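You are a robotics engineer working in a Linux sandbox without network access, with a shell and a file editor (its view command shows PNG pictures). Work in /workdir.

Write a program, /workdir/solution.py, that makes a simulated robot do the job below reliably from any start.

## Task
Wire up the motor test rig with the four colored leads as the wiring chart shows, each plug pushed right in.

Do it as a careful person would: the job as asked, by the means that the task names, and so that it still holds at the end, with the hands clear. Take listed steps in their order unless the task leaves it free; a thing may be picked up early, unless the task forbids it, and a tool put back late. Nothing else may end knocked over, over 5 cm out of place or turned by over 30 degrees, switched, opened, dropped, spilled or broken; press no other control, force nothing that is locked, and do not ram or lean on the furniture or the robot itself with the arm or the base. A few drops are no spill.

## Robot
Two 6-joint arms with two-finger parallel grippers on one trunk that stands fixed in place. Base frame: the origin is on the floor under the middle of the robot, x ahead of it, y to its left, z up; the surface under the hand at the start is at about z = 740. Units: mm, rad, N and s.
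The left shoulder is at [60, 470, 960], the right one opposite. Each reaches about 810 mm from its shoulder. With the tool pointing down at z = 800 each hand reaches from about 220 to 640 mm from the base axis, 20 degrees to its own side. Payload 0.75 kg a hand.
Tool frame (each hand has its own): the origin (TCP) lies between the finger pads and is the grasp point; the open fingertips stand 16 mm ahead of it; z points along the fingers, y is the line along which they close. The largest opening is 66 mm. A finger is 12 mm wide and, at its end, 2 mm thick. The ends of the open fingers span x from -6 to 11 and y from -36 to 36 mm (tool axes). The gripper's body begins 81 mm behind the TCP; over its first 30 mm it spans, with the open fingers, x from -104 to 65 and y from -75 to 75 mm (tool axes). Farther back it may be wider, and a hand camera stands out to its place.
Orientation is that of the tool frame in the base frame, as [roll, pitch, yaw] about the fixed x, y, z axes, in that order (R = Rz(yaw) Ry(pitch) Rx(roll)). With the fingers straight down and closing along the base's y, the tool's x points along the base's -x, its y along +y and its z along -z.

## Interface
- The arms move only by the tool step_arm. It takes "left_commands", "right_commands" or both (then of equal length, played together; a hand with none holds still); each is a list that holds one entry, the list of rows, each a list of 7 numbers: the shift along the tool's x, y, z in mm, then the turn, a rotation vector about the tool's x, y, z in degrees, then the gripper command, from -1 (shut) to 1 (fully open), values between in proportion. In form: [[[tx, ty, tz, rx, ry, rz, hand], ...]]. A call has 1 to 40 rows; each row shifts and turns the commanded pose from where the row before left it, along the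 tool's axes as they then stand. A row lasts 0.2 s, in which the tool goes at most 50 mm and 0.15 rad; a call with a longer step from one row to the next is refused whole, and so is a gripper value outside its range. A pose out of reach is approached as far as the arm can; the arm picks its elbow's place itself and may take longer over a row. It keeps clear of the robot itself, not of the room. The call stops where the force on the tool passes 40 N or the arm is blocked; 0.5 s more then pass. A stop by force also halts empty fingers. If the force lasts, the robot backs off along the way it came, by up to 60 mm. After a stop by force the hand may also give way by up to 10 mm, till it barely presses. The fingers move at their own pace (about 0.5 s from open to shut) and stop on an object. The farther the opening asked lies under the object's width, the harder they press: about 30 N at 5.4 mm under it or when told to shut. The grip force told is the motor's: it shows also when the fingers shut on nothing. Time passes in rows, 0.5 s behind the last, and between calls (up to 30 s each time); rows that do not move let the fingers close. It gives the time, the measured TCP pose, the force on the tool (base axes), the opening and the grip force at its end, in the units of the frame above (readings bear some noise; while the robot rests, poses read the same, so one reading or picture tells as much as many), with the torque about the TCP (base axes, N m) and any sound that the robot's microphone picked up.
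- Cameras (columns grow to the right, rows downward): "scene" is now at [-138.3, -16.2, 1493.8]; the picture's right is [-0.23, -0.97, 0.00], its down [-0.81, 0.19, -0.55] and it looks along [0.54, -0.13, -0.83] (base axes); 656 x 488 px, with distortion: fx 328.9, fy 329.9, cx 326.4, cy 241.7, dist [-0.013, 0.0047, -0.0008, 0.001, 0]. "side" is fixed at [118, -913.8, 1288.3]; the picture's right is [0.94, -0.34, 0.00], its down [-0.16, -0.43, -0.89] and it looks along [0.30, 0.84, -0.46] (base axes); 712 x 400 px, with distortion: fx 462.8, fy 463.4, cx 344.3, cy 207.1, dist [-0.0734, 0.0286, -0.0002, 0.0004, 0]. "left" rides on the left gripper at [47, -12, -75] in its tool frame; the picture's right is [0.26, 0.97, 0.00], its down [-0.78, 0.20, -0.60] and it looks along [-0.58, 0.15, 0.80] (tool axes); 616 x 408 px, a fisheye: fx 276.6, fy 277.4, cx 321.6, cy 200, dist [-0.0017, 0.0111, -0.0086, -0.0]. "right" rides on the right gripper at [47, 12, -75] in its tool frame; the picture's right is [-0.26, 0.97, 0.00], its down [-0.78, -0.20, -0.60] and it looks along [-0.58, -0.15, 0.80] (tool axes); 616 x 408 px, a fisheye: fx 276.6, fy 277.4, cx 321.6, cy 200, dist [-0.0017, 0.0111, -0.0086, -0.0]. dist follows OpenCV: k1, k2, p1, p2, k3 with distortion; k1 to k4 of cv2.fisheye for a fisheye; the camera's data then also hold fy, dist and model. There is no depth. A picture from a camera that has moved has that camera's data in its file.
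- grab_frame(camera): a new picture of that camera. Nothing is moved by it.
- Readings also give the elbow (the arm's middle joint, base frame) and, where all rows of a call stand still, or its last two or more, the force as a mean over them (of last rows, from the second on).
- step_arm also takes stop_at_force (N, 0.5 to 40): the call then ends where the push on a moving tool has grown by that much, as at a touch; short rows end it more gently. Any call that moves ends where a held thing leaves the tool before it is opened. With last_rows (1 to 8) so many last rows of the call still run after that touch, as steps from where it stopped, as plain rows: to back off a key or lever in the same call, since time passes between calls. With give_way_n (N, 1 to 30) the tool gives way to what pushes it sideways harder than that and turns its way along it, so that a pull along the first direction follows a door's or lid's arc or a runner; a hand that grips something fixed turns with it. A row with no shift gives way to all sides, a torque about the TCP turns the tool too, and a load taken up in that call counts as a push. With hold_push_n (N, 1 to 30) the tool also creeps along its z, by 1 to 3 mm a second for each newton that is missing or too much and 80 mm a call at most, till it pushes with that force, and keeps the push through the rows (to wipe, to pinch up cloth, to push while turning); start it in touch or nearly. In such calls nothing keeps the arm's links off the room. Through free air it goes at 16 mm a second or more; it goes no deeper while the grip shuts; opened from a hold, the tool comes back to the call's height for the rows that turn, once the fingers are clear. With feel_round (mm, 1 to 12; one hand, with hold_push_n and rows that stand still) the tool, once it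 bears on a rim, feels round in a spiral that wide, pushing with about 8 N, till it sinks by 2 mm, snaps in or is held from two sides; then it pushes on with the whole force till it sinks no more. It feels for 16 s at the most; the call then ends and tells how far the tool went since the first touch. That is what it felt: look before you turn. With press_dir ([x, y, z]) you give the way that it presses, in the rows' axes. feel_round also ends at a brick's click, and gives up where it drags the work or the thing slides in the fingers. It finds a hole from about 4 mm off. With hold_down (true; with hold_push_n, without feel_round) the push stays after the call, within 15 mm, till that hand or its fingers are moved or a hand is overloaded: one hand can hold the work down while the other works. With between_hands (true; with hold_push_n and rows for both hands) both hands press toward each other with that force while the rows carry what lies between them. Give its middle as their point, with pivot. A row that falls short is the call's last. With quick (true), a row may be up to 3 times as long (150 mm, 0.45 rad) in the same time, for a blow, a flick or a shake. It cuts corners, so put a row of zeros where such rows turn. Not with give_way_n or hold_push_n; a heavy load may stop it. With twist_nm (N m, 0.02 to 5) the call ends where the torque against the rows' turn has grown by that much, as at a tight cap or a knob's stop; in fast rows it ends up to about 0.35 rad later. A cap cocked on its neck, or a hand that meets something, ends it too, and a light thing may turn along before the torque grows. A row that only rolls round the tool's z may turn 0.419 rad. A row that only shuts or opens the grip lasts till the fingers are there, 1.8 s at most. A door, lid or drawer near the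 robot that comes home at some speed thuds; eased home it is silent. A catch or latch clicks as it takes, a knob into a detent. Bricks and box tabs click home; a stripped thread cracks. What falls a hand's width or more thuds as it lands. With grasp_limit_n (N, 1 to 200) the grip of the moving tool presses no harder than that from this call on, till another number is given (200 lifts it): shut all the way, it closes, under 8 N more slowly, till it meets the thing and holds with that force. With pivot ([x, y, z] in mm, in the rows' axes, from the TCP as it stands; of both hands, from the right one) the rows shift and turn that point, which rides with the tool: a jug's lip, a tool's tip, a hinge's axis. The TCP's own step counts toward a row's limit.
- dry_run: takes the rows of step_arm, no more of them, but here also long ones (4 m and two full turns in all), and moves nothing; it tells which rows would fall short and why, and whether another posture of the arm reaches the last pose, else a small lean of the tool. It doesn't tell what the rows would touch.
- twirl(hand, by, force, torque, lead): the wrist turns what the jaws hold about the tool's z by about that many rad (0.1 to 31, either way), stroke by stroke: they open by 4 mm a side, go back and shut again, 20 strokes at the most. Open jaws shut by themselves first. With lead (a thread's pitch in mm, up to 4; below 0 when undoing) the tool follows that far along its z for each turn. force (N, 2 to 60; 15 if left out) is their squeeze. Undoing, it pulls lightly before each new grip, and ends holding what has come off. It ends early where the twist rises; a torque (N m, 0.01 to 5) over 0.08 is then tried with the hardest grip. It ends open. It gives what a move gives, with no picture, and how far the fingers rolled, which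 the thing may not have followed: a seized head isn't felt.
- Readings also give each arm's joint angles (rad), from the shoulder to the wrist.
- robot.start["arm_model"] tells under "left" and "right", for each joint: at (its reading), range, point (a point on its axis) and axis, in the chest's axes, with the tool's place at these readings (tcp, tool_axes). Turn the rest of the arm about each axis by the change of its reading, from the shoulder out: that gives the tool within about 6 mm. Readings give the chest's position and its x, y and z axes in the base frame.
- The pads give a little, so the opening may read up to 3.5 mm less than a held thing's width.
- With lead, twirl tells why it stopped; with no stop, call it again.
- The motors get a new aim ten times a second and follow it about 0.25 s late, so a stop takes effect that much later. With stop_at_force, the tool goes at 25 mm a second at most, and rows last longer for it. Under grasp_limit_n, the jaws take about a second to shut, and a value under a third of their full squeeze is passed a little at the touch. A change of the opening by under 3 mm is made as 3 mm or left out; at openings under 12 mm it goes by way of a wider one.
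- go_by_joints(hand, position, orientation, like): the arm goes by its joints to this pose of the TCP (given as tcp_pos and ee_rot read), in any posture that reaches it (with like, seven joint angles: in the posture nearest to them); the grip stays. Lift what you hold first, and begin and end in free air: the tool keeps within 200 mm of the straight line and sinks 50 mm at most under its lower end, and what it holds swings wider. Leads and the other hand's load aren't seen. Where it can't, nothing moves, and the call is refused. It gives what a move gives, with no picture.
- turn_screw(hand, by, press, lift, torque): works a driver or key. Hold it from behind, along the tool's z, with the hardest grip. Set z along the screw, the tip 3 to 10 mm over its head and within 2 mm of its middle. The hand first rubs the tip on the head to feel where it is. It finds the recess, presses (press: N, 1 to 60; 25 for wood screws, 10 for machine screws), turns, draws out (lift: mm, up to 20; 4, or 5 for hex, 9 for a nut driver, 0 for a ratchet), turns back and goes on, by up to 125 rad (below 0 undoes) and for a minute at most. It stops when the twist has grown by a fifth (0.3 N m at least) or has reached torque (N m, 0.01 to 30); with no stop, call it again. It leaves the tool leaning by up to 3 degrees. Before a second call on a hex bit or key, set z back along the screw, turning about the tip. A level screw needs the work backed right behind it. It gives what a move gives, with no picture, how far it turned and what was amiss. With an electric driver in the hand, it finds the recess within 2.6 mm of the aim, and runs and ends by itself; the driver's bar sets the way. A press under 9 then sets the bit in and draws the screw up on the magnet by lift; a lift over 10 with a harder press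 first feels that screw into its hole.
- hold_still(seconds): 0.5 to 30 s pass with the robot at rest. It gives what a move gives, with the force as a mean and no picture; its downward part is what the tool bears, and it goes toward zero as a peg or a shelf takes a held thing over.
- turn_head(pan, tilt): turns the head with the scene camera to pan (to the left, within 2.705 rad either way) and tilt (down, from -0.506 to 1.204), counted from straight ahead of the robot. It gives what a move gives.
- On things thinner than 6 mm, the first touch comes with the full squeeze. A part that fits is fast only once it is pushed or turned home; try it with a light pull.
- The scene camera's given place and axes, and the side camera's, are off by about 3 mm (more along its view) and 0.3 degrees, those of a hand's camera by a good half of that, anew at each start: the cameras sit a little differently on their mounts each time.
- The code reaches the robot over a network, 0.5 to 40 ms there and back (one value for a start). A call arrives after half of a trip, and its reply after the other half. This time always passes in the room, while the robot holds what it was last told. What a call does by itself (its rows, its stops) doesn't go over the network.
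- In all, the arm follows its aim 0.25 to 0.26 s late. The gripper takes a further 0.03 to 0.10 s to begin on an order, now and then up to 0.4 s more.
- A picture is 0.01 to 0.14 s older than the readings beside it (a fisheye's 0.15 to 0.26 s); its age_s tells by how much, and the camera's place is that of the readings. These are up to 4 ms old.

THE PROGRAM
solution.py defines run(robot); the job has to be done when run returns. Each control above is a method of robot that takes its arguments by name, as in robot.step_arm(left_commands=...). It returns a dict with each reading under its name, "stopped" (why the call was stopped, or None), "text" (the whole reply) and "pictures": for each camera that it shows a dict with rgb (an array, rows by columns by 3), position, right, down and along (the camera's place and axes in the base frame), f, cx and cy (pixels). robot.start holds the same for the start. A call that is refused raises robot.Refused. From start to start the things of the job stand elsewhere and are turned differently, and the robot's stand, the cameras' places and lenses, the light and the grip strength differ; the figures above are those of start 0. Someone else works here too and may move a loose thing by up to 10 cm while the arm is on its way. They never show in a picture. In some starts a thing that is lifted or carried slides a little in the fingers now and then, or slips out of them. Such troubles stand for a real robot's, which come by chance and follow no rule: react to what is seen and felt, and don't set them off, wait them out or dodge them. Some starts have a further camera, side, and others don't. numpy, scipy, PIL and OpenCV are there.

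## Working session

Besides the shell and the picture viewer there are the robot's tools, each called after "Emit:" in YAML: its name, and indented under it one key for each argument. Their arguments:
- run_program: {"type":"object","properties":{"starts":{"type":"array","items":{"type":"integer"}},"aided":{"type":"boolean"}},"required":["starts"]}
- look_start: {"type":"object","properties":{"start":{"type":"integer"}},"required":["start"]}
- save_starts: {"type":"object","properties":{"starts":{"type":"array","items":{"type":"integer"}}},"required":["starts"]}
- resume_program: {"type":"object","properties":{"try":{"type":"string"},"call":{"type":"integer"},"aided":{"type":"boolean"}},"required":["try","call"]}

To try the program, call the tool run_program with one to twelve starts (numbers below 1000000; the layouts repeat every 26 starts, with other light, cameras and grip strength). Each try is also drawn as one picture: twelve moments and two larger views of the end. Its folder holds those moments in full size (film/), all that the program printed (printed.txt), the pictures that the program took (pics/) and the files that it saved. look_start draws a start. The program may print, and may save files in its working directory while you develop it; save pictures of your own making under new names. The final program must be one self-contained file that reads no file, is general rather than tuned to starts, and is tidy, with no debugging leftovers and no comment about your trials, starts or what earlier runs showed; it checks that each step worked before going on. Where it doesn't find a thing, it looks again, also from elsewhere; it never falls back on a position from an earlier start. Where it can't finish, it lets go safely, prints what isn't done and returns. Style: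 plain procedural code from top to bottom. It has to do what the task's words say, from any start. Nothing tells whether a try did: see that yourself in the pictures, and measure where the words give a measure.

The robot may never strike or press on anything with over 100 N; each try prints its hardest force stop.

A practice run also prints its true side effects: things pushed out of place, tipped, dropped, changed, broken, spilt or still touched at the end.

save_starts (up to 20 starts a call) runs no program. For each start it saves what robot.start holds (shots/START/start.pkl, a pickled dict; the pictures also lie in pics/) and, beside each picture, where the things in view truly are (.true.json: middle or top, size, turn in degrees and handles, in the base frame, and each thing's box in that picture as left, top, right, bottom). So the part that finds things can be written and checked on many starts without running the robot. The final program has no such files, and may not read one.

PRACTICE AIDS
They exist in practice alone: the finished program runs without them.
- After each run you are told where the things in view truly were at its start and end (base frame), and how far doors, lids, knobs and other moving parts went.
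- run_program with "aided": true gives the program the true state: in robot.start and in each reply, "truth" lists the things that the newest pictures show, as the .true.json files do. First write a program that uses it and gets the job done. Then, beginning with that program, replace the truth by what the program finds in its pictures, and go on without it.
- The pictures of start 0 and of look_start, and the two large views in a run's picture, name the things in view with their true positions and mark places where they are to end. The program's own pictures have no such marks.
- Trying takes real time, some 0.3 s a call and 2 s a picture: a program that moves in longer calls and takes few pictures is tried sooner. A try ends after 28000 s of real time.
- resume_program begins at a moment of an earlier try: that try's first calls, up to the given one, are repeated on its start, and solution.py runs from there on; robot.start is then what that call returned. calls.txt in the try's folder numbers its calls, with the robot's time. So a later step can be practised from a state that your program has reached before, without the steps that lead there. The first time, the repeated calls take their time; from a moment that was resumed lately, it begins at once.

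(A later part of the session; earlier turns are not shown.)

View /workdir/v/a.png

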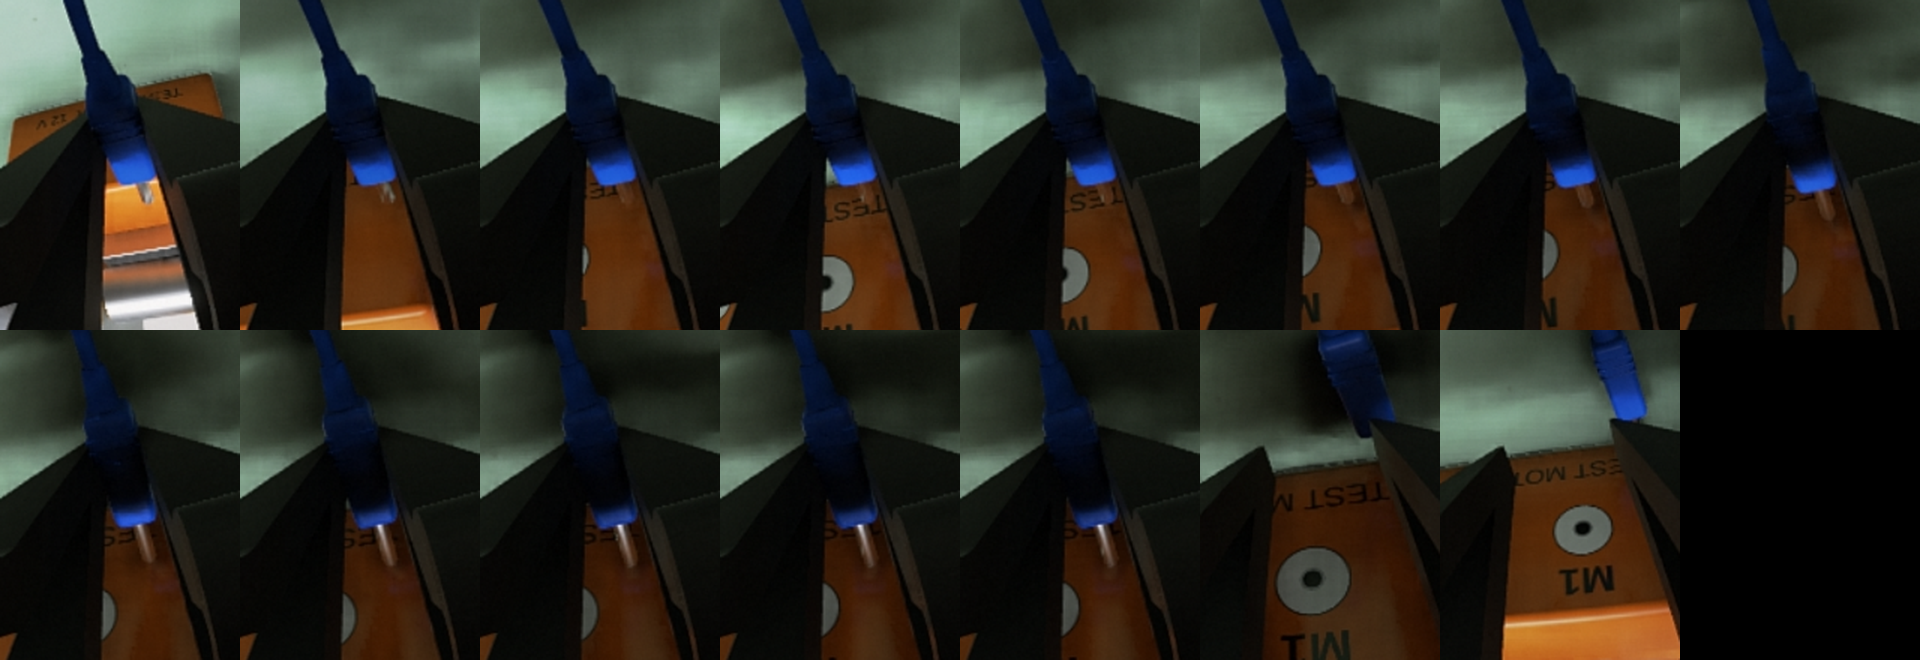

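```bash
cd /workdir && ls && wc -l *.py && cat vis.py
```

```text
__pycache__
cam0.py
dbg.py
kin0.py
lib0.py
mont.py
mot.py
pics
runs
shots
solution.py
start0
v
vis.py
   29 cam0.py
    7 dbg.py
   25 kin0.py
   16 lib0.py
   16 mont.py
   80 mot.py
   16 solution.py
  191 vis.py
  380 total
import numpy as np, cv2
from scipy.ndimage import map_coordinates, gaussian_filter1d
from scipy.spatial.transform import Rotation
TABLE=740.
UP=np.array([0,0,1.])
def rot(v): return Rotation.from_rotvec(v).as_matrix()
def rot_z(a): return rot([0,0,a])
def rotvec(R): return Rotation.from_matrix(R).as_rotvec()
def unit(v): return v/(np.linalg.norm(v,axis=-1,keepdims=True)+1e-9)
def make_view(pic):
    u,_,v=np.linalg.svd(np.array([pic['right'],pic['down'],pic['along']],float).T)
    return dict(pic,R=u@v,p=np.array(pic['position'],float),img=pic['rgb'].astype(np.float32))
def pixels(view,C):
    k=view['dist']
    if view['model']=='fisheye':
        r=np.hypot(C[...,0],C[...,1])+1e-9; t=np.arctan2(r,C[...,2]); t2=np.minimum(t*t,2)
        s=t*(1+t2*(k[0]+t2*(k[1]+t2*(k[2]+t2*k[3]))))/r
        x,y=C[...,0]*s,C[...,1]*s
    else:
        a,b=C[...,0]/C[...,2],C[...,1]/C[...,2]; r2=a*a+b*b
        s=1+r2*(k[0]+r2*(k[1]+r2*k[4]))
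        x=a*s+2*k[2]*a*b+k[3]*(r2+2*a*a); y=b*s+k[2]*(r2+2*b*b)+2*k[3]*a*b
    return np.stack([view['f']*x+view['cx'],view['fy']*y+view['cy']],-1)
def project(view,P): return pixels(view,(P-view['p'])@view['R'])
def sample(img,uv,mode=cv2.INTER_LINEAR):
    uv=uv.astype(np.float32)
    return cv2.remap(img,uv[...,0],uv[...,1],mode,borderMode=cv2.BORDER_REPLICATE)
BRIGHT=np.array([.3,.5,.2]); RED=np.array([.7,-.7,0])
WHITE=np.array([0,.5,.5])
BOXES={'supply':dict(half=65,foot=1.0,top=110.3,depth=130,discs=[(22,9.9,-BRIGHT),(-22,9.45,RED)]),
 'controller':dict(half=100,foot=2.5,top=83.7,depth=130,discs=[(72,9.45,RED),(28,9.9,-BRIGHT),(-28,9.3,BRIGHT),(-72,9.3,BRIGHT)]),
 'motor':dict(half=65,foot=4.1,top=72.1,depth=130,discs=[(22,9.4,WHITE),(-22,9.4,WHITE)])}
SOCK=41.5
def line(a,b,out,w,step=4):
    a,b=np.array(a,float),np.array(b,float); n=int(np.linalg.norm(b-a)/step)+1
    return np.hstack([np.linspace(a,b,n),np.tile(np.r_[unit(b-a),out,w],(n,1))])
def ring(y,z,r,w,n=24):
    a=np.arange(n)*2*np.pi/n; o=np.stack([0*a,np.cos(a),np.sin(a)],1)
    return np.hstack([[0,y,z]+r*o,np.cross([1,0,0],o),o,np.tile(w,(n,1))])
def face_edges(name,lid=False):
    b=BOXES[name]; h=b['half']-6; t=b['top']
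    E=[ring(y,SOCK,r,w) for y,r,w in b['discs']]
    E+=[line((0,-h,b['foot']),(0,h,b['foot']),-UP,-np.array([0,.6,.4])),line((0,-h,t),(0,h,t),UP,-BRIGHT)]
    if name=='supply':
        E+=[line((0,y,z),(0,Y,Z),o,-BRIGHT) for y,z,Y,Z,o in((-10,77.6,51,77.6,-UP),(-10,103,51,103,UP),(54.15,81,54.15,100,(0,1,0)),(-13.7,81,-13.7,100,(0,-1,0)))]
    if lid:
        w=np.array([.5,0,-.5]) if name=='motor' else np.array([.4,-.1,.5])
        E+=[line((6,s*b['half'],t),(b['depth']-6,s*b['half'],t),(0,s,0),w) for s in(1,-1)]
    return np.vstack(E)
def edge_pixels(view,E,R,p):
    P=E[:,:3]@R.T+p; u=project(view,P)
    t=unit(project(view,P+E[:,3:6]@R.T)-u); n=np.stack([-t[:,1],t[:,0]],1)
    n*=np.sign(np.sum(n*(project(view,P+E[:,6:9]@R.T)-u),1))[:,None]
    return u,n
def inside(view,u,m=4):
    h,w=view['img'].shape[:2]
    ok=(u[...,0]>m)&(u[...,0]<w-1-m)&(u[...,1]>m)&(u[...,1]<h-1-m)
    if view['model']=='fisheye': ok&=np.hypot(u[...,0]-view['cx'],u[...,1]-view['cy'])<295
    return ok
def fit_edges(view,edges,place,x,sigma,reaches,least=2.):
    x=np.array(x,float); x0=x.copy(); sigma=np.array(sigma,float)
    for reach in reaches:
        E=edges(x); u,n=edge_pixels(view,E,*place(x))
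        s=np.arange(-reach-3,reach+3.01,.25)
        prof=np.einsum('ijk,ik->ij',sample(view['img'],u[:,None]+s[:,None]*n[:,None],cv2.INTER_CUBIC),E[:,9:12])
        g=-4*gaussian_filter1d(prof,3,axis=1,order=1)[:,12:-12]; s=s[12:-12]
        k=np.argmax(g*np.exp(-.5*(s/reach)**2),1); rows=np.arange(len(k))
        for _ in range(4):
            k=np.clip(k,1,len(s)-2); k=k+(g[rows,k+1]>g[rows,k])-((g[rows,k-1]>g[rows,k])&(g[rows,k+1]<=g[rows,k])).astype(int)
        good=(k>0)&(k<len(s)-1); k=np.clip(k,1,len(s)-2)
        a,b,c=g[rows,k-1],g[rows,k],g[rows,k+1]
        off=s[k]+.25*np.clip(.5*(a-c)/np.minimum(a-2*b+c,-1e-6),-1,1)
        w0=good*inside(view,u)*np.clip(b/least-.5,0,1)
        goal=u+off[:,None]*n
        def miss(x):
            R,p=place(x); return np.sum((project(view,E[:,:3]@R.T+p)-goal)*n,1)
        for _ in range(4):
            r=miss(x); Jc=np.stack([(miss(x+d)-r)*1e3 for d in np.diag(sigma*1e-3)],1)
            w=w0/(1+(r/(.25*reach))**2)**2
            H=Jc.T@(Jc*w[:,None])+np.eye(len(x))
            x-=sigma*np.linalg.solve(H,Jc.T@(w*r)+(x-x0)/sigma)
    r=miss(x)
    return x,w0*(np.abs(r)<1),dict(r=r,w0=w0,u=u,n=n,E=E,cov=np.sqrt(np.diag(np.linalg.inv(H)))*sigma)
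def edge_scores(view,E,R,p,shifts,blur,soft=4.):
    "how well the edges meet the picture's gradients with the model moved by each shift"
    img=cv2.GaussianBlur(view['img'],(0,0),blur)
    gx=cv2.Sobel(img,-1,1,0,scale=blur/8);gy=cv2.Sobel(img,-1,0,1,scale=blur/8)
    _,n=edge_pixels(view,E,R,p)
    u=project(view,(E[:,:3]@R.T+p)[:,None]+shifts)
    a=np.einsum('ijk,ik->ij',sample(gx,u),E[:,9:12]);b=np.einsum('ijk,ik->ij',sample(gy,u),E[:,9:12])
    return np.mean(-(a*n[:,:1]+b*n[:,1:])/np.sqrt(a*a+b*b+soft**2)*inside(view,u),0)
def box_from_scene(view,name):
    E=face_edges(name,True); best=[]
    G=np.stack(np.meshgrid(np.arange(-150,151,4.),np.arange(-480,481,4.),[0]),-1).reshape(-1,3)
    for yaw in np.radians(np.arange(-40,41,10)):
        s=edge_scores(view,E[::3],rot_z(yaw),np.array([520,0,TABLE]),G,1.2); k=np.argmax(s)
        best.append((s[k],520+G[k,0],G[k,1],yaw))
    s,*x=max(best)
    x,w,d=fit_edges(view,lambda x:E,lambda x:(rot_z(x[2]),np.array([x[0],x[1],TABLE])),x,[10,10,.2],[4,3,2,1.5,1.5])
    return x,w.mean(),s
def box_from_hand(view,name,R,p,span=40):
    E=face_edges(name); best=[]
    G=np.stack(np.meshgrid([0],np.arange(-span,span+1,2.),np.arange(-span,span+1,2.)),-1).reshape(-1,3)@R.T
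    for dx in(-20,-10,0,10,20):
        q=p+R[:,0]*dx; s=edge_scores(view,E,R,q,G,2.,2.); k=np.argmax(s); best.append((s[k],*(q+G[k])))
    s,*q=max(best); q=np.array(q); c=np.array([0,0,SOCK])
    def place(x):
        Q=rot(x[3:])@R; return Q,q+R@c-Q@c+x[:3]
    x,w,d=fit_edges(view,lambda x:E,place,np.zeros(6),[15]*3+[.06]*3,[10,7,5,3,2,1.5,1.5])
    return *place(x),w.mean(),s,d

COLOURS=('red','black','yellow','blue')
TINT={'red':np.array([.7,-.7,0]),'yellow':np.array([.6,0,-.6]),'blue':np.array([-.6,0,.6]),'black':-BRIGHT}
HALF=5.5; BODY=15.; PIN=18.; CONE=12.
def ramp(v,a,b): return np.clip((v-a)/(b-a),0,1)
def top_view(view,x0,x1,y0,y1,step,z=TABLE+HALF):
    G=np.stack(np.meshgrid(np.arange(x0,x1,step),np.arange(y0,y1,step),[z],indexing='ij'),-1)[:,:,0]
    u=project(view,G)
    return G,sample(view['img'],u,cv2.INTER_CUBIC).clip(0,255),inside(view,u,1)
def tint_maps(img,seen,step):
    green=seen&(img[...,1]>1.04*img[...,0])&(img[...,1]>.9*img[...,2])&(img[...,1]>50)
    mat=np.median(img[green],0) if green.sum()>50 else np.array([130,165,140.])
    r,g,b=np.moveaxis(np.log((img+10)/(mat+10)),-1,0)
    M={'red':ramp(r-np.maximum(g,b),.3,1.)*ramp(g-b,.5,.25),
       'yellow':ramp(g-b,.15,.65)*ramp(r-b,.3,.7),
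       'blue':ramp(b-np.maximum(r,g),.15,.6)*ramp(b-r,.35,.8)}
    lum=np.maximum(np.maximum(r,g),b).astype(np.float32); k=int(22/step)|1
    ground=cv2.morphologyEx(lum,cv2.MORPH_CLOSE,cv2.getStructuringElement(cv2.MORPH_ELLIPSE,(k,k)))
    M['black']=ramp(ground-lum,.2,.7)*ramp(lum,-.3,-.6)*ramp(np.max(list(M.values()),0),.6,.2)
    return {c:(m*seen).astype(np.float32) for c,m in M.items()}
def plug_kernel(a,step):
    n=int(44/step); x,y=np.meshgrid(*[np.arange(-n,n+1)*step]*2,indexing='ij')
    s,t=x*np.cos(a)+y*np.sin(a),np.abs(y*np.cos(a)-x*np.sin(a))
    part=lambda s0,s1,t0,t1:(lambda m:m/m.sum())(ramp(np.minimum(s-s0,s1-s),-step/2,step/2)*ramp(np.minimum(t-t0,t1-t),-step/2,step/2))
    return (part(-14,14,-9,5.5)-.5*part(-22,20,9,13)-.4*part(19,30,-9,6)+.3*part(-36,-17,-9,2.5)-.2*part(-40,-22,5,9)).astype(np.float32)
def plug_spots(G,M,step,count=3):
    best=np.full(M.shape,-9,np.float32); way=np.zeros(M.shape)
    for a in np.radians(np.arange(-180,180,10)):
        s=cv2.filter2D(M,-1,plug_kernel(a,step),borderType=cv2.BORDER_CONSTANT)
        way[s>best]=a; best=np.maximum(best,s)
    out=[]
    for _ in range(count):
        k=np.unravel_index(np.argmax(best),best.shape)
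        out.append((float(best[k]),G[k].copy(),way[k]))
        d=(G-G[k])@rot_z(way[k]); best[(np.abs(d[...,0]+8)<38)&(np.abs(d[...,1])<10)]=-9
    return out
def plug_edges(eye,colour,pin=True):
    "outline of a plug, in its own frame, as seen from eye"
    w=TINT[colour]; size=np.array([BODY,HALF,HALF]); I=np.eye(3); E=[]; r=1.5
    for k in range(3):
        i,j=(k+1)%3,(k+2)%3
        for si in(1,-1):
            for sj in(1,-1):
                if (si*eye[i]>size[i])==(sj*eye[j]>size[j]): continue
                c=si*(size[i]-r)*I[i]+sj*(size[j]-r)*I[j]
                o=unit(np.cross(I[k],eye-c)); o*=np.sign(o@(si*I[i]+sj*I[j]))
                if k==0: E.append(line(c+r*o-2*I[k],c+r*o+13*I[k],o,w,1))
                elif c[0]>0: E.append(line(c+r*o-3.5*I[k],c+r*o+3.5*I[k],o,w,.7))
                elif k==2: E.append(line(c+r*o-3*I[k],c+r*o+3*I[k],o,w,1))
    o=unit(np.cross(I[0],eye)); slant=np.hypot(eye[1],eye[2])/max(-eye[0]+25,1)
    for s in(1,-1):
        E.append(line(-18*I[0]+s*3.75*o,-26*I[0]+s*2.7*o,s*o,w,1))
        if pin: E.append(line(min(17+4/slant,27)*I[0]+s*1.9*o,30*I[0]+s*1.9*o,s*o,-BRIGHT,1))
    if pin:
        c=(BODY+PIN-1.6)*I[0]; f=unit(np.cross(o,eye-c)); f*=np.sign(f[0])
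        for a in np.linspace(-.7,.7,7):
            n=f*np.cos(a)+o*np.sin(a); E.append(np.r_[c+1.6*n,o*np.cos(a)-f*np.sin(a),n,-BRIGHT][None])
    return np.vstack(E)
def fit_plug(view,colour,place,sigma,reaches,pin=True):
    def edges(x):
        R,p=place(x); return plug_edges((view['p']-p)@R,colour,pin)
    x,w,d=fit_edges(view,edges,place,np.zeros(len(sigma)),sigma,reaches)
    return *place(x),w.mean(),d
def plug_on_table(view,colour,p,a):
    sight=(p-view['p'])/(p-view['p'])[2]
    place=lambda x:(rot_z(a+x[3])@rot([x[4],x[5],0]),p+[x[0],x[1],0]+x[2]*sight)
    return fit_plug(view,colour,place,[5,5,10,.2,.05,.03],[6,4,3,2,2,1.5])
def plug_in_hand(view,colour,tcp,T,R0,p0):
    def place(x): return T@R0@rot(x[3:]),tcp+T@(p0+x[:3])
    R,p,w,d=fit_plug(view,colour,place,[4,2,3,.01,.08,.015],[8,6,4,3,2,2,1.5])
    return T.T@R,T.T@(p-tcp),w,d
def socket_from_hand(view,name,k,R,s,span=12):
    y,r,w=BOXES[name]['discs'][k]
    E=ring(0,0,r,w,48)
    if w[1]>0: E=np.vstack([E,ring(0,0,2.3,-BRIGHT,12)])
    G=np.stack(np.meshgrid([0],np.arange(-span,span+.1,.7),np.arange(-span,span+.1,.7)),-1).reshape(-1,3)@R.T
    sc=edge_scores(view,E,R,s,G,1.2,2.); s=s+G[np.argmax(sc)]
    sight=(s-view['p'])/((s-view['p'])@R[:,0])
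    place=lambda x:(R,s+R[:,1:]@x[:2]+sight*x[2])
    x,w,d=fit_edges(view,lambda x:E,place,np.zeros(3),[3,3,2],[3,2,1.5])
    return place(x)[1],w.mean(),sc.max(),d
```

```bash
cd /workdir && cat mot.py kin0.py solution.py cam0.py mont.py dbg.py; cat /tmp/t1.py
```

```text
import numpy as np, pickle
from vis import *
from kin0 import Arm,J
np.set_printoptions(precision=1,suppress=True,linewidth=160)
class S: pass
def tool(head,tilt,roll=0):
    return rot_z(head)@rot([roll,0,0])@rot([0,-tilt,0])@np.diag([-1.,1,-1])
def pose(h):
    return np.array(S.r[h+'_tcp_pos'],float), Rotation.from_euler('xyz',S.r[h+'_ee_rot']).as_matrix()
def init(robot):
    S.robot=robot; S.r=robot.start; S.log=[]
    if 'arm_model' in robot.start: st=robot.start
    else: st=pickle.load(open('/workdir/shots/0/start.pkl','rb'))
    S.A={h:Arm(st,h) for h in('left','right')}
    S.cmd={h:pose(h) for h in S.A}; S.g={h:1. if S.r[h+'_opening']>20 else -1 for h in S.A}
    S.band={h:np.array([[-3,-28,-10,-4,-4,-4],[3,12,5,4,4,4]])*1e-3 for h in S.A}
def joints(h): return S.A[h].ik(*pose(h),np.array(S.r[h+'_joint angles'])[J])
def go(h,p,R,g=None,step=35,turn=.12,hold=0,**kw):
    if g is not None: S.g[h]=g
    p0,R0=S.cmd[h]; p=np.array(p,float); rv=rotvec(R0.T@R)
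    n=int(max(1,np.ceil(np.linalg.norm(p-p0)/step),np.ceil(np.linalg.norm(rv)/turn)))
    rows=[[*map(float,(R0@rot(rv*i/n)).T@(p-p0)/n),*map(float,np.degrees(rv/n)),float(S.g[h])] for i in range(n)]+[[0,0,0,0,0,0,float(S.g[h])]]*hold
    S.r=S.robot.step_arm(**{h+'_commands':[rows]},**kw); S.cmd[h]=(p,R)
    if S.r['stopped']:
        d=p-p0; f=np.clip((pose(h)[0]-p0)@d/(d@d+1e-9),0,1); S.cmd[h]=(p0+f*d,R0@rot(rv*f)); print('  stopped:',S.r['stopped'])
    return S.r
def settle(h,p,R,tol=1.,tries=5,**kw):
    A=S.A[h]; band=S.band[h]; errs=[]
    for i in range(tries):
        q=joints(h); qt=A.ik(p,R,q); e=qt-q
        if np.linalg.norm(pose(h)[0]-p)<tol and np.linalg.norm(rotvec(pose(h)[1].T@R))<.02: break
        lag=np.clip(A.ik(*S.cmd[h],q)-q,band[0],band[1])
        qc=qt+np.where(e>.0015,band[1],np.where(e<-.0015,band[0],(lag+band.mean(0))/2))
        go(h,*A.fk(qc)[:2],**kw)
        q2=joints(h); side=(e>0).astype(int)
        for j in range(6):
            if abs(e[j])>.0015: band[side[j],j]+=(.7 if j in(1,2) else .3)*np.clip(qc[j]-q2[j]-band[side[j],j],-.012,.012)
        errs.append(np.linalg.norm(pose(h)[0]-p))
    print('  settle',np.array(errs),pose(h)[0]-p)
def look(c,tag=''):
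    S.r=S.robot.hold_still(seconds=.5)
    pic=S.robot.grab_frame(camera=c)['pictures'][c]
    S.log.append((c,tag,pic,{k:v for k,v in S.r.items() if k not in('pictures','truth','text')}))
    return make_view(pic)
def save(): pickle.dump(S.log,open('log.pkl','wb'))
def survey():
    for h,y in(('left',420),('right',-420)): go(h,[300,y,1000],tool(0,.26),step=45)
    S.r=S.robot.turn_head(pan=0,tilt=.85)
    v=look('scene','survey'); B={}
    G,img,seen=top_view(v,230,540,-440,440,2.)
    for n in BOXES:
        x,_,_=box_from_scene(v,n); B[n]=(rot_z(x[2]),np.array([x[0],x[1],TABLE]),x[2])
        d=(G-B[n][1])@B[n][0]; seen&=~((d[...,0]>-6)&(abs(d[...,1])<BOXES[n]['half']+10))
    M=tint_maps(img,seen,2.)
    return B,{c:sorted([(p,a) for s,p,a in plug_spots(G,M[c],2.,2)],key=lambda t:t[0][1]) for c in COLOURS}
def pick(h,col,p,a,tilt=.35,back=5):
    go(h,p+[0,0,130],tool(a,tilt),g=.1)
    for z in(70,35):
        settle(h,p+[0,0,z],tool(a,tilt),2,2)
        v=look(h,col+' plug')
        G,img,seen=top_view(v,p[0]-60,p[0]+60,p[1]-60,p[1]+60,1.,p[2])
        s,q,a=plug_spots(G,tint_maps(img,seen,1.)[col],1.,1)[0]
        R,p,w,d=plug_on_table(v,col,q,a); a=np.arctan2(R[1,0],R[0,0]); print('plug',p,np.degrees(a),w)
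    R=tool(a,tilt); t=p-(back+3.8)*rot_z(a)[:,0]+[0,0,13.3]
    settle(h,t+[0,0,8],R,1,3)
    c=S.cmd[h]; go(h,c[0]-[0,0,20],c[1],step=3,stop_at_force=5); print('down',pose(h)[0]-t,S.r[h+'_contact_force'])
    go(h,*S.cmd[h],g=-1,hold=3); print('grip',S.r[h+'_opening'],S.r[h+'_gripper_force'],pose(h)[0]-t)
    tp,T=pose(h); R0=T.T@rot_z(a); p0=T.T@(p-tp)
    go(h,t+[0,0,80],R); print('lift',S.r[h+'_opening']); v=look(h,col+' held')
    R1,p1,w,d=plug_in_hand(v,col,*pose(h),R0,p0); print('held',p0,p1,np.degrees(rotvec(R0.T@R1)),w)
    return R1,p1
def line_up(h,name,k,B,Rh,ph):
    R,o,a=B[name]; s=np.array([0,BOXES[name]['discs'][k][0],SOCK])
    go(h,o+R@(s+[-95,0,100]),R@Rh.T); v=look(h,name)
    R,o,w,sc,d=box_from_hand(v,name,R,o); print('box',w,sc,o-B[name][1],np.degrees(rotvec(R@B[name][0].T)))
    s=o+R@s; T=R@Rh.T; tip=ph+33*Rh[:,0]
    for gap in(12,6,6):
        settle(h,s-gap*R[:,0]-T@tip,T,.8,3); v=look(h,'socket')
        s2,w,sc,d=socket_from_hand(v,name,k,R,s); print('socket',(s2-s)@R,w,sc); s=s2
    return R,s,T,tip
import numpy as np
from scipy.spatial.transform import Rotation as Rot
J=[0,1,3,4,5,6]
def rot(v): return Rot.from_rotvec(v).as_matrix()
class Arm:
    def __init__(s,start,h):
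        m=start['arm_model'][h]; C=np.array(start['chest axes'],float).T; c=np.array(start['chest position'])
        s.at=np.array(m['at'])[J]; s.pt=np.array(m['point'])[J]@C.T+c; s.ax=np.array(m['axis'])[J]@C.T
        s.ax/=np.linalg.norm(s.ax,axis=1)[:,None]
        s.tcp=C@m['tcp']+c; R=C@np.array(m['tool_axes']).T; u,_,v=np.linalg.svd(R); s.R=u@v
        s.rng=np.array(m['range'])[J]
    def fk(s,q):
        R=np.eye(3);t=np.zeros(3);A=[];P=[]
        for i in range(6):
            a=R@s.ax[i];p=R@s.pt[i]+t;A.append(a);P.append(p)
            Q=rot(a*(q[i]-s.at[i])); R=Q@R; t=Q@(t-p)+p
        p=R@s.tcp+t; A=np.array(A);P=np.array(P)
        return p,R@s.R,np.vstack([np.cross(A,p-P).T,A.T])
    def ik(s,p,R,q):
        q=np.array(q,float)
        for i in range(30):
            a,B,Jc=s.fk(q); e=np.r_[p-a,Rot.from_matrix(R@B.T).as_rotvec()]
            d=np.linalg.solve(Jc,e); q+=d*min(1,.3/(np.abs(d).max()+1e-12))
            if np.abs(d).max()<1e-6:break
        return q
import sys; sys.path.insert(0,'/workdir')
from mot import *
def run(robot):
    init(robot); B,P=survey(); h='right'
    Rh,ph=pick(h,'blue',*P['blue'][0])
    R,s,T,tip=line_up(h,'motor',0,B,Rh,ph)
    pickle.dump((R,s,T,tip,Rh,ph,S.cmd,S.band),open('state.pkl','wb'))
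    for i in range(22):
        c=S.cmd[h]; go(h,c[0]+R[:,0]*2,c[1],hold=2)
        p,Q=pose(h); print(i,(p+Q@tip-s)@R,np.array(S.r[h+'_contact_force'])@R,S.r[h+'_opening'],[l for l in S.r['text'].split('\n') if 'ound' in l or 'lick' in l])
        if i%3==0: look(h,'push')
        if S.r['stopped']: break
    look(h,'push')
    go(h,*S.cmd[h],g=-.2,hold=2); look(h,'open')
    p,Q=pose(h); go(h,p+[0,0,40]-R[:,0]*20,Q); look(h,'after')
    save()
import numpy as np, cv2, json, pickle, glob
from scipy.spatial.transform import Rotation as Rot
np.set_printoptions(precision=2,suppress=True,linewidth=160)
def axes(pic):
    R=np.array([pic['right'],pic['down'],pic['along']],float).T
    u,_,v=np.linalg.svd(R); return u@v
def pix(pic,C):
    C=np.asarray(C,float); k=pic['dist']
    if pic['model']=='fisheye':
        r=np.hypot(C[...,0],C[...,1])+1e-9; t=np.arctan2(r,C[...,2]); t2=t*t
        s=t*(1+t2*(k[0]+t2*(k[1]+t2*(k[2]+t2*k[3]))))/r
        x,y=C[...,0]*s,C[...,1]*s
    else:
        a,b=C[...,0]/C[...,2],C[...,1]/C[...,2]; r2=a*a+b*b
        s=1+r2*(k[0]+r2*(k[1]+r2*k[4]))
        x=a*s+2*k[2]*a*b+k[3]*(r2+2*a*a); y=b*s+k[2]*(r2+2*b*b)+2*k[3]*a*b
    return np.stack([pic['f']*x+pic['cx'],pic['fy']*y+pic['cy']],-1)
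def proj(pic,P,R=None,p=None):
    R=axes(pic) if R is None else R; p=np.array(pic['position']) if p is None else p
    return pix(pic,(np.asarray(P,float)-p)@R)
def samp(img,uv):
    return cv2.remap(img,uv[...,0].astype(np.float32),uv[...,1].astype(np.float32),cv2.INTER_CUBIC)
def truth(s):
    T={}
    for f in glob.glob(f'/workdir/shots/{s}/pics/*.true.json'):
        for t in json.load(open(f))['things']: T[(t['name'],tuple(t['centre']))]=t
    return list(T.values())
def loadpic(f):
    d=json.load(open(f[:-4]+'.json')); d['rgb']=cv2.imread(f)[...,::-1].copy(); return d
import sys
from PIL import Image, ImageDraw
def mont(files,out,cols=3,scale=1.0,crop=None):
    ims=[]
    for f in files:
        im=Image.open(f).convert('RGB') if isinstance(f,str) else Image.fromarray(f)
        if crop: im=im.crop(crop)
        im=im.resize((int(im.width*scale),int(im.height*scale)),Image.LANCZOS)
        if isinstance(f,str): ImageDraw.Draw(im).text((3,3),f.split('/')[-1][:-4],fill=(255,0,255))
        ims.append(im)
    w=max(i.width for i in ims);h=max(i.height for i in ims)
    W=Image.new('RGB',(w*cols,h*((len(ims)+cols-1)//cols)))
    for k,i in enumerate(ims): W.paste(i,((k%cols)*w,(k//cols)*h))
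    W.save(out)
if __name__=='__main__':
    mont(sys.argv[4:],sys.argv[1],int(sys.argv[2]),float(sys.argv[3]))
import numpy as np, cv2
def overlay(view,d,k=2,gain=1.5):
    im=cv2.resize(np.clip(view['img']*gain,0,255).astype(np.uint8),None,fx=k,fy=k,interpolation=cv2.INTER_CUBIC)
    for u,w,r in zip(d['u'],d['w0'],d['r']):
        c=(0,255,0) if w>.3 and abs(r)<1 else (255,0,255)
        cv2.circle(im,(int(round((u[0]+.5)*k-.5)),int(round((u[1]+.5)*k-.5))),1,c,-1)
    return im
import sys,time; sys.path.insert(0,'/workdir')
from vis import *; import pickle,glob,re; from cam0 import truth
np.set_printoptions(precision=1,suppress=True,linewidth=200)
N={'bench supply':'supply','speed controller':'controller','motor stand':'motor'}
def tbox(tr,n):
    for t in tr:
        if t['name']==n:
            a=np.radians(t['yaw']+90); R=rot_z(a); return R,np.array([*t['centre'][:2],740.])-R[:,0]*(59.5 if n=='bench supply' else 65),a
if __name__=='__main__':
  for f in sorted(glob.glob('runs/005_*/log.pkl')):
    _,L=pickle.load(open(f,'rb')); v=make_view(L[0][2]); print(f[9:16],end=' ')
    for n in N:
        b=tbox(truth(int(re.findall(r'start(\d+)',f)[0])),n)
        if b is None: continue
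        R,p,a=b; t=time.time(); x,w,s=box_from_scene(v,N[n])
        print(x[:2]-p[:2],round(np.degrees(x[2]-a),1),'w%.2f s%.2f t%.1f |'%(w,s,time.time()-t),end=' ')
    print()
```

View /workdir/start0/pics/000_scene.png

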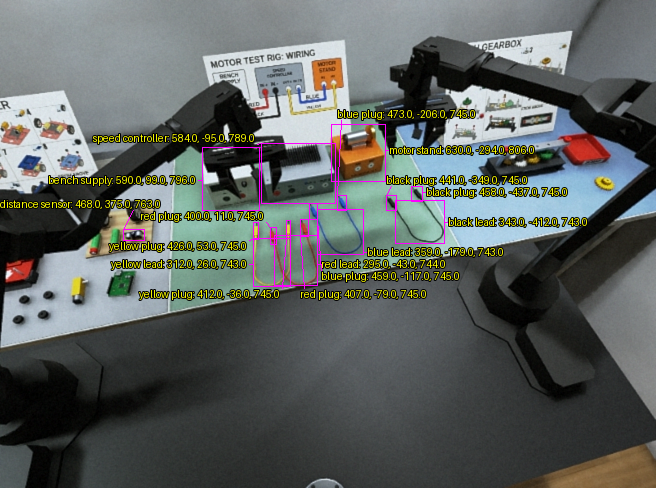

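View /workdir/start0/pics/000_side.png

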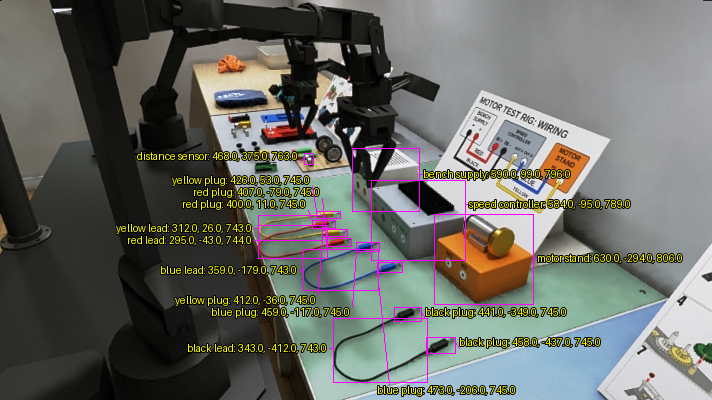

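```bash
cd /workdir && ls runs runs/009*/ runs/009*/pics; cat runs/009*/printed.txt | cut -c1-160; cat runs/009*/calls.txt | cut -c1-140 | head -70
```

```text
runs:
003_start0
004_start0
005_start0
005_start13
005_start18
005_start19
005_start2
005_start21
005_start23
005_start3
005_start7
005_start9
006_start0
007_start13
007_start19
007_start2
007_start7
008_start19
009_start0

runs/009_start0/:
calls.txt
film
film.png
log.pkl
pics
printed.txt
solution.py
state.pkl

runs/009_start0/pics:
000_left.json
000_left.png
000_right.json
000_right.png
000_scene.json
000_scene.png
000_side.json
000_side.png
006_scene.json
006_scene.png
011_right.json
011_right.png
014_right.json
014_right.png
023_right.json
023_right.png
026_right.json
026_right.png
032_right.json
032_right.png
038_right.json
038_right.png
043_right.json
043_right.png
047_right.json
047_right.png
052_right.json
052_right.png
058_right.json
058_right.png
064_right.json
064_right.png
070_right.json
070_right.png
076_right.json
076_right.png
081_right.json
081_right.png
087_right.json
087_right.png
089_right.json
089_right.png
093_right.json
093_right.png
096_right.json
096_right.png
  settle [1.3] [ 1.1 -0.3  0.7]
plug [ 473.6 -212.7  738.5] 9.278195727679377 0.9074074074074074
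  settle [1.5] [-0.1 -1.3 -0.8]
plug [ 474.  -214.3  741.7] 8.841560609542473 0.9615384615384616
  settle [1.1 0.8] [-0.7 -0.3 -0.5]
  stopped: stopped in row 6 (right hand): the force on the tool changed by as much as was asked; the commanded pose now lies on the row's line, as far along as 
down [-0.1  0.3  3.2] [-0.6, 0.4, -1.6]
grip 9.9 30.0 [-0.8  0.2  3.2]
lift 9.9
held [-3.3 -0.3 18.8] [-4.  -1.1 19.6] [-0.   0.1  0.5] 0.5287573368723532
box 0.3781681481866823 0.42190213779363045 [-3.  25.9 -5.8] [-0.9  1.3 -1.7]
  settle [2.4 1.4 1.1] [-0.7 -0.3 -0.8]
socket [  0.   -9.8 -12.1] 0.28292368832149895 0.22643432637853333
  settle [0.9 0.8 0.3] [0.  0.3 0. ]
socket [ -0.1  -7.3 -10. ] 0.27562095657188845 0.5262825793376327
  settle [1.4 0.9 1.2] [ 0.9 -0.1  0.9]
socket [-0.2 -7.2 -9.8] 0.403325182544961 0.5404639789607188
0 [-2.5  7.4 12.9] [-4.5 -1.9  0.2] 9.9 []
1 [-0.3  7.6 15.3] [-4.8 -2.1  0.7] 9.9 []
2 [ 3.1  8.4 18. ] [-4.7 -2.4  0.5] 9.9 []
3 [ 4.9  7.9 18.3] [-6.  -2.6  1.4] 9.9 []
4 [ 6.   8.6 18.1] [-9.  -2.7  4. ] 9.9 []
5 [ 6.1  8.7 17.9] [-15.5  -2.8   5.8] 9.9 []
6 [ 6.4  9.  16.6] [-19.2  -4.6   7.5] 9.9 []
7 [ 6.6  9.2 14.3] [-20.4  -4.2   6.8] 9.9 []
8 [ 6.7  9.2 13.3] [-21.8  -4.1   6.3] 9.9 []
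9 [ 7.1  9.4 10.7] [-23.4  -5.6   5.6] 9.9 []
10 [7.7 9.5 8.9] [-25.   -5.6   4.2] 9.9 []
11 [8.4 9.5 6.9] [-25.3  -4.9   3.8] 9.9 []
12 [9.  9.6 4.7] [-25.6  -5.3   3.3] 9.9 []
13 [10.  10.   3.8] [-26.3  -4.9   2.5] 9.9 []
14 [12.1 11.2  3.7] [-25.1  -2.8   0.2] 9.9 []
15 [13.4 12.   3.2] [-26.   -3.9   2.3] 9.9 []
16 [15.5 13.2  3.3] [-26.   -2.9   0.1] 9.9 []
17 [19.3 15.   3.9] [-19.6  -0.7  -1.9] 9.9 []
18 [21.6 15.8  4.7] [-20.4  -0.7  -0.6] 9.9 []
19 [24.2 16.2  5.3] [-20.1  -1.   -0.2] 9.9 []
20 [26.8 17.1  5.7] [-21.5  -0.5   0.3] 9.9 []
21 [28.6 17.7  6. ] [-21.2  -0.    0.5] 9.9 []
1 2.4 s step_arm
2 3.5 s step_arm
3 4.7 s turn_head
4 5.7 s hold_still
5 5.8 s grab_frame
6 14.7 s step_arm
7 15.6 s step_arm
8 16.7 s hold_still
9 16.7 s grab_frame
10 17.8 s step_arm
11 18.8 s hold_still
12 18.8 s grab_frame
13 19.7 s step_arm
14 20.4 s step_arm
15 22.1 s step_arm
16 23.6 s step_arm
17 24.8 s step_arm
18 25.8 s hold_still
19 25.9 s grab_frame
20 27.1 s step_arm
21 28.1 s hold_still
22 28.1 s grab_frame
23 29.7 s step_arm
24 30.5 s step_arm
25 31.2 s step_arm
26 32.2 s hold_still
27 32.3 s grab_frame
28 33.1 s step_arm
29 33.8 s step_arm
30 34.5 s step_arm
31 35.6 s hold_still
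32 35.6 s grab_frame
33 36.4 s step_arm
34 37.1 s step_arm
35 37.9 s step_arm
36 38.9 s hold_still
37 39.0 s grab_frame
38 40.1 s step_arm
39 41.2 s hold_still
40 41.2 s grab_frame
41 42.4 s step_arm
42 43.5 s step_arm
43 44.7 s step_arm
44 45.7 s hold_still
45 45.7 s grab_frame
46 46.9 s step_arm
47 48.0 s step_arm
48 49.2 s step_arm
49 50.2 s hold_still
50 50.2 s grab_frame
51 51.4 s step_arm
52 52.5 s step_arm
53 53.7 s step_arm
54 54.7 s hold_still
55 54.7 s grab_frame
56 55.9 s step_arm
57 57.0 s step_arm
58 58.2 s step_arm
59 59.2 s hold_still
60 59.2 s grab_frame
61 60.4 s step_arm
62 61.5 s step_arm
63 62.7 s step_arm
64 63.7 s hold_still
65 63.7 s grab_frame
66 64.9 s step_arm
67 66.0 s step_arm
68 67.2 s step_arm
69 68.2 s hold_still
70 68.2 s grab_frame
```

```bash
cd /workdir && python mont.py v/a.png 3 0.9 runs/009_start0/pics/{014,023,026,032,047,052}_right.png && cat runs/009_start0/pics/026_right.json | head -40; python - <<'E'
import pickle
s=pickle.load(open('/workdir/shots/0/start.pkl','rb'))
print(s.keys()); print(s['arm_model']['right'])
E
```

```text
{"position": [395.8, -280.9, 929.1], "right": [0.1459, 0.9864, 0.076], "down": [0.5546, -0.1452, 0.8193], "along": [0.8193, -0.0773, -0.5682], "f": 276.6, "cx": 321.6, "cy": 200.0, "fy": 277.4, "dist": [-0.0017, 0.0111, -0.0086, -0.0], "model": "fisheye", "age_s": 0.228}dict_keys(['stopped', 'text', 't', 'left_tcp_pos', 'left_ee_rot', 'left_contact_force', 'left_wrist_torque', 'left_opening', 'left_gripper_force', 'left_joint angles', 'left_elbow', 'right_tcp_pos', 'right_ee_rot', 'right_contact_force', 'right_wrist_torque', 'right_opening', 'right_gripper_force', 'right_joint angles', 'right_elbow', 'chest position', 'chest axes', 'head pan, tilt', 'pictures', 'arm_model'])
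{'at': [0.47368, -0.04276, 0.0, 1.76313, 0.00192, 1.43169, 0.47002], 'range': [[-3.05433, 3.05433], [-1.81514, 1.22173], [0.0, 0.0], [0.03491, 3.10669], [-3.05433, 3.05433], [-1.8326, 2.19911], [-3.05433, 3.05433]], 'point': [[60.0, -470.0, -48.1], [60.0, -470.0, 0.0], [60.0, -470.0, 0.0], [101.5, -448.7, 302.3], [277.5, -358.5, 272.4], [365.5, -313.4, 257.5], [364.4, -313.7, 152.8]], 'axis': [[0.0, 0.0, 1.0], [-0.4562, 0.8899, 0.0], [0.0, 0.0, 0.0], [-0.4562, 0.8899, 0.0], [0.8799, 0.4511, -0.1491], [-0.456, 0.89, 0.0018], [-0.0102, -0.0032, -0.9999]], 'slides': [False, False, False, False, False, False, False], 'tcp': [363.6, -314.0, 57.8], 'tool_axes': [[-1.0, -0.0026, 0.0094], [-0.0026, 1.0, -0.0032], [-0.0094, -0.0032, -1.0]]}
```

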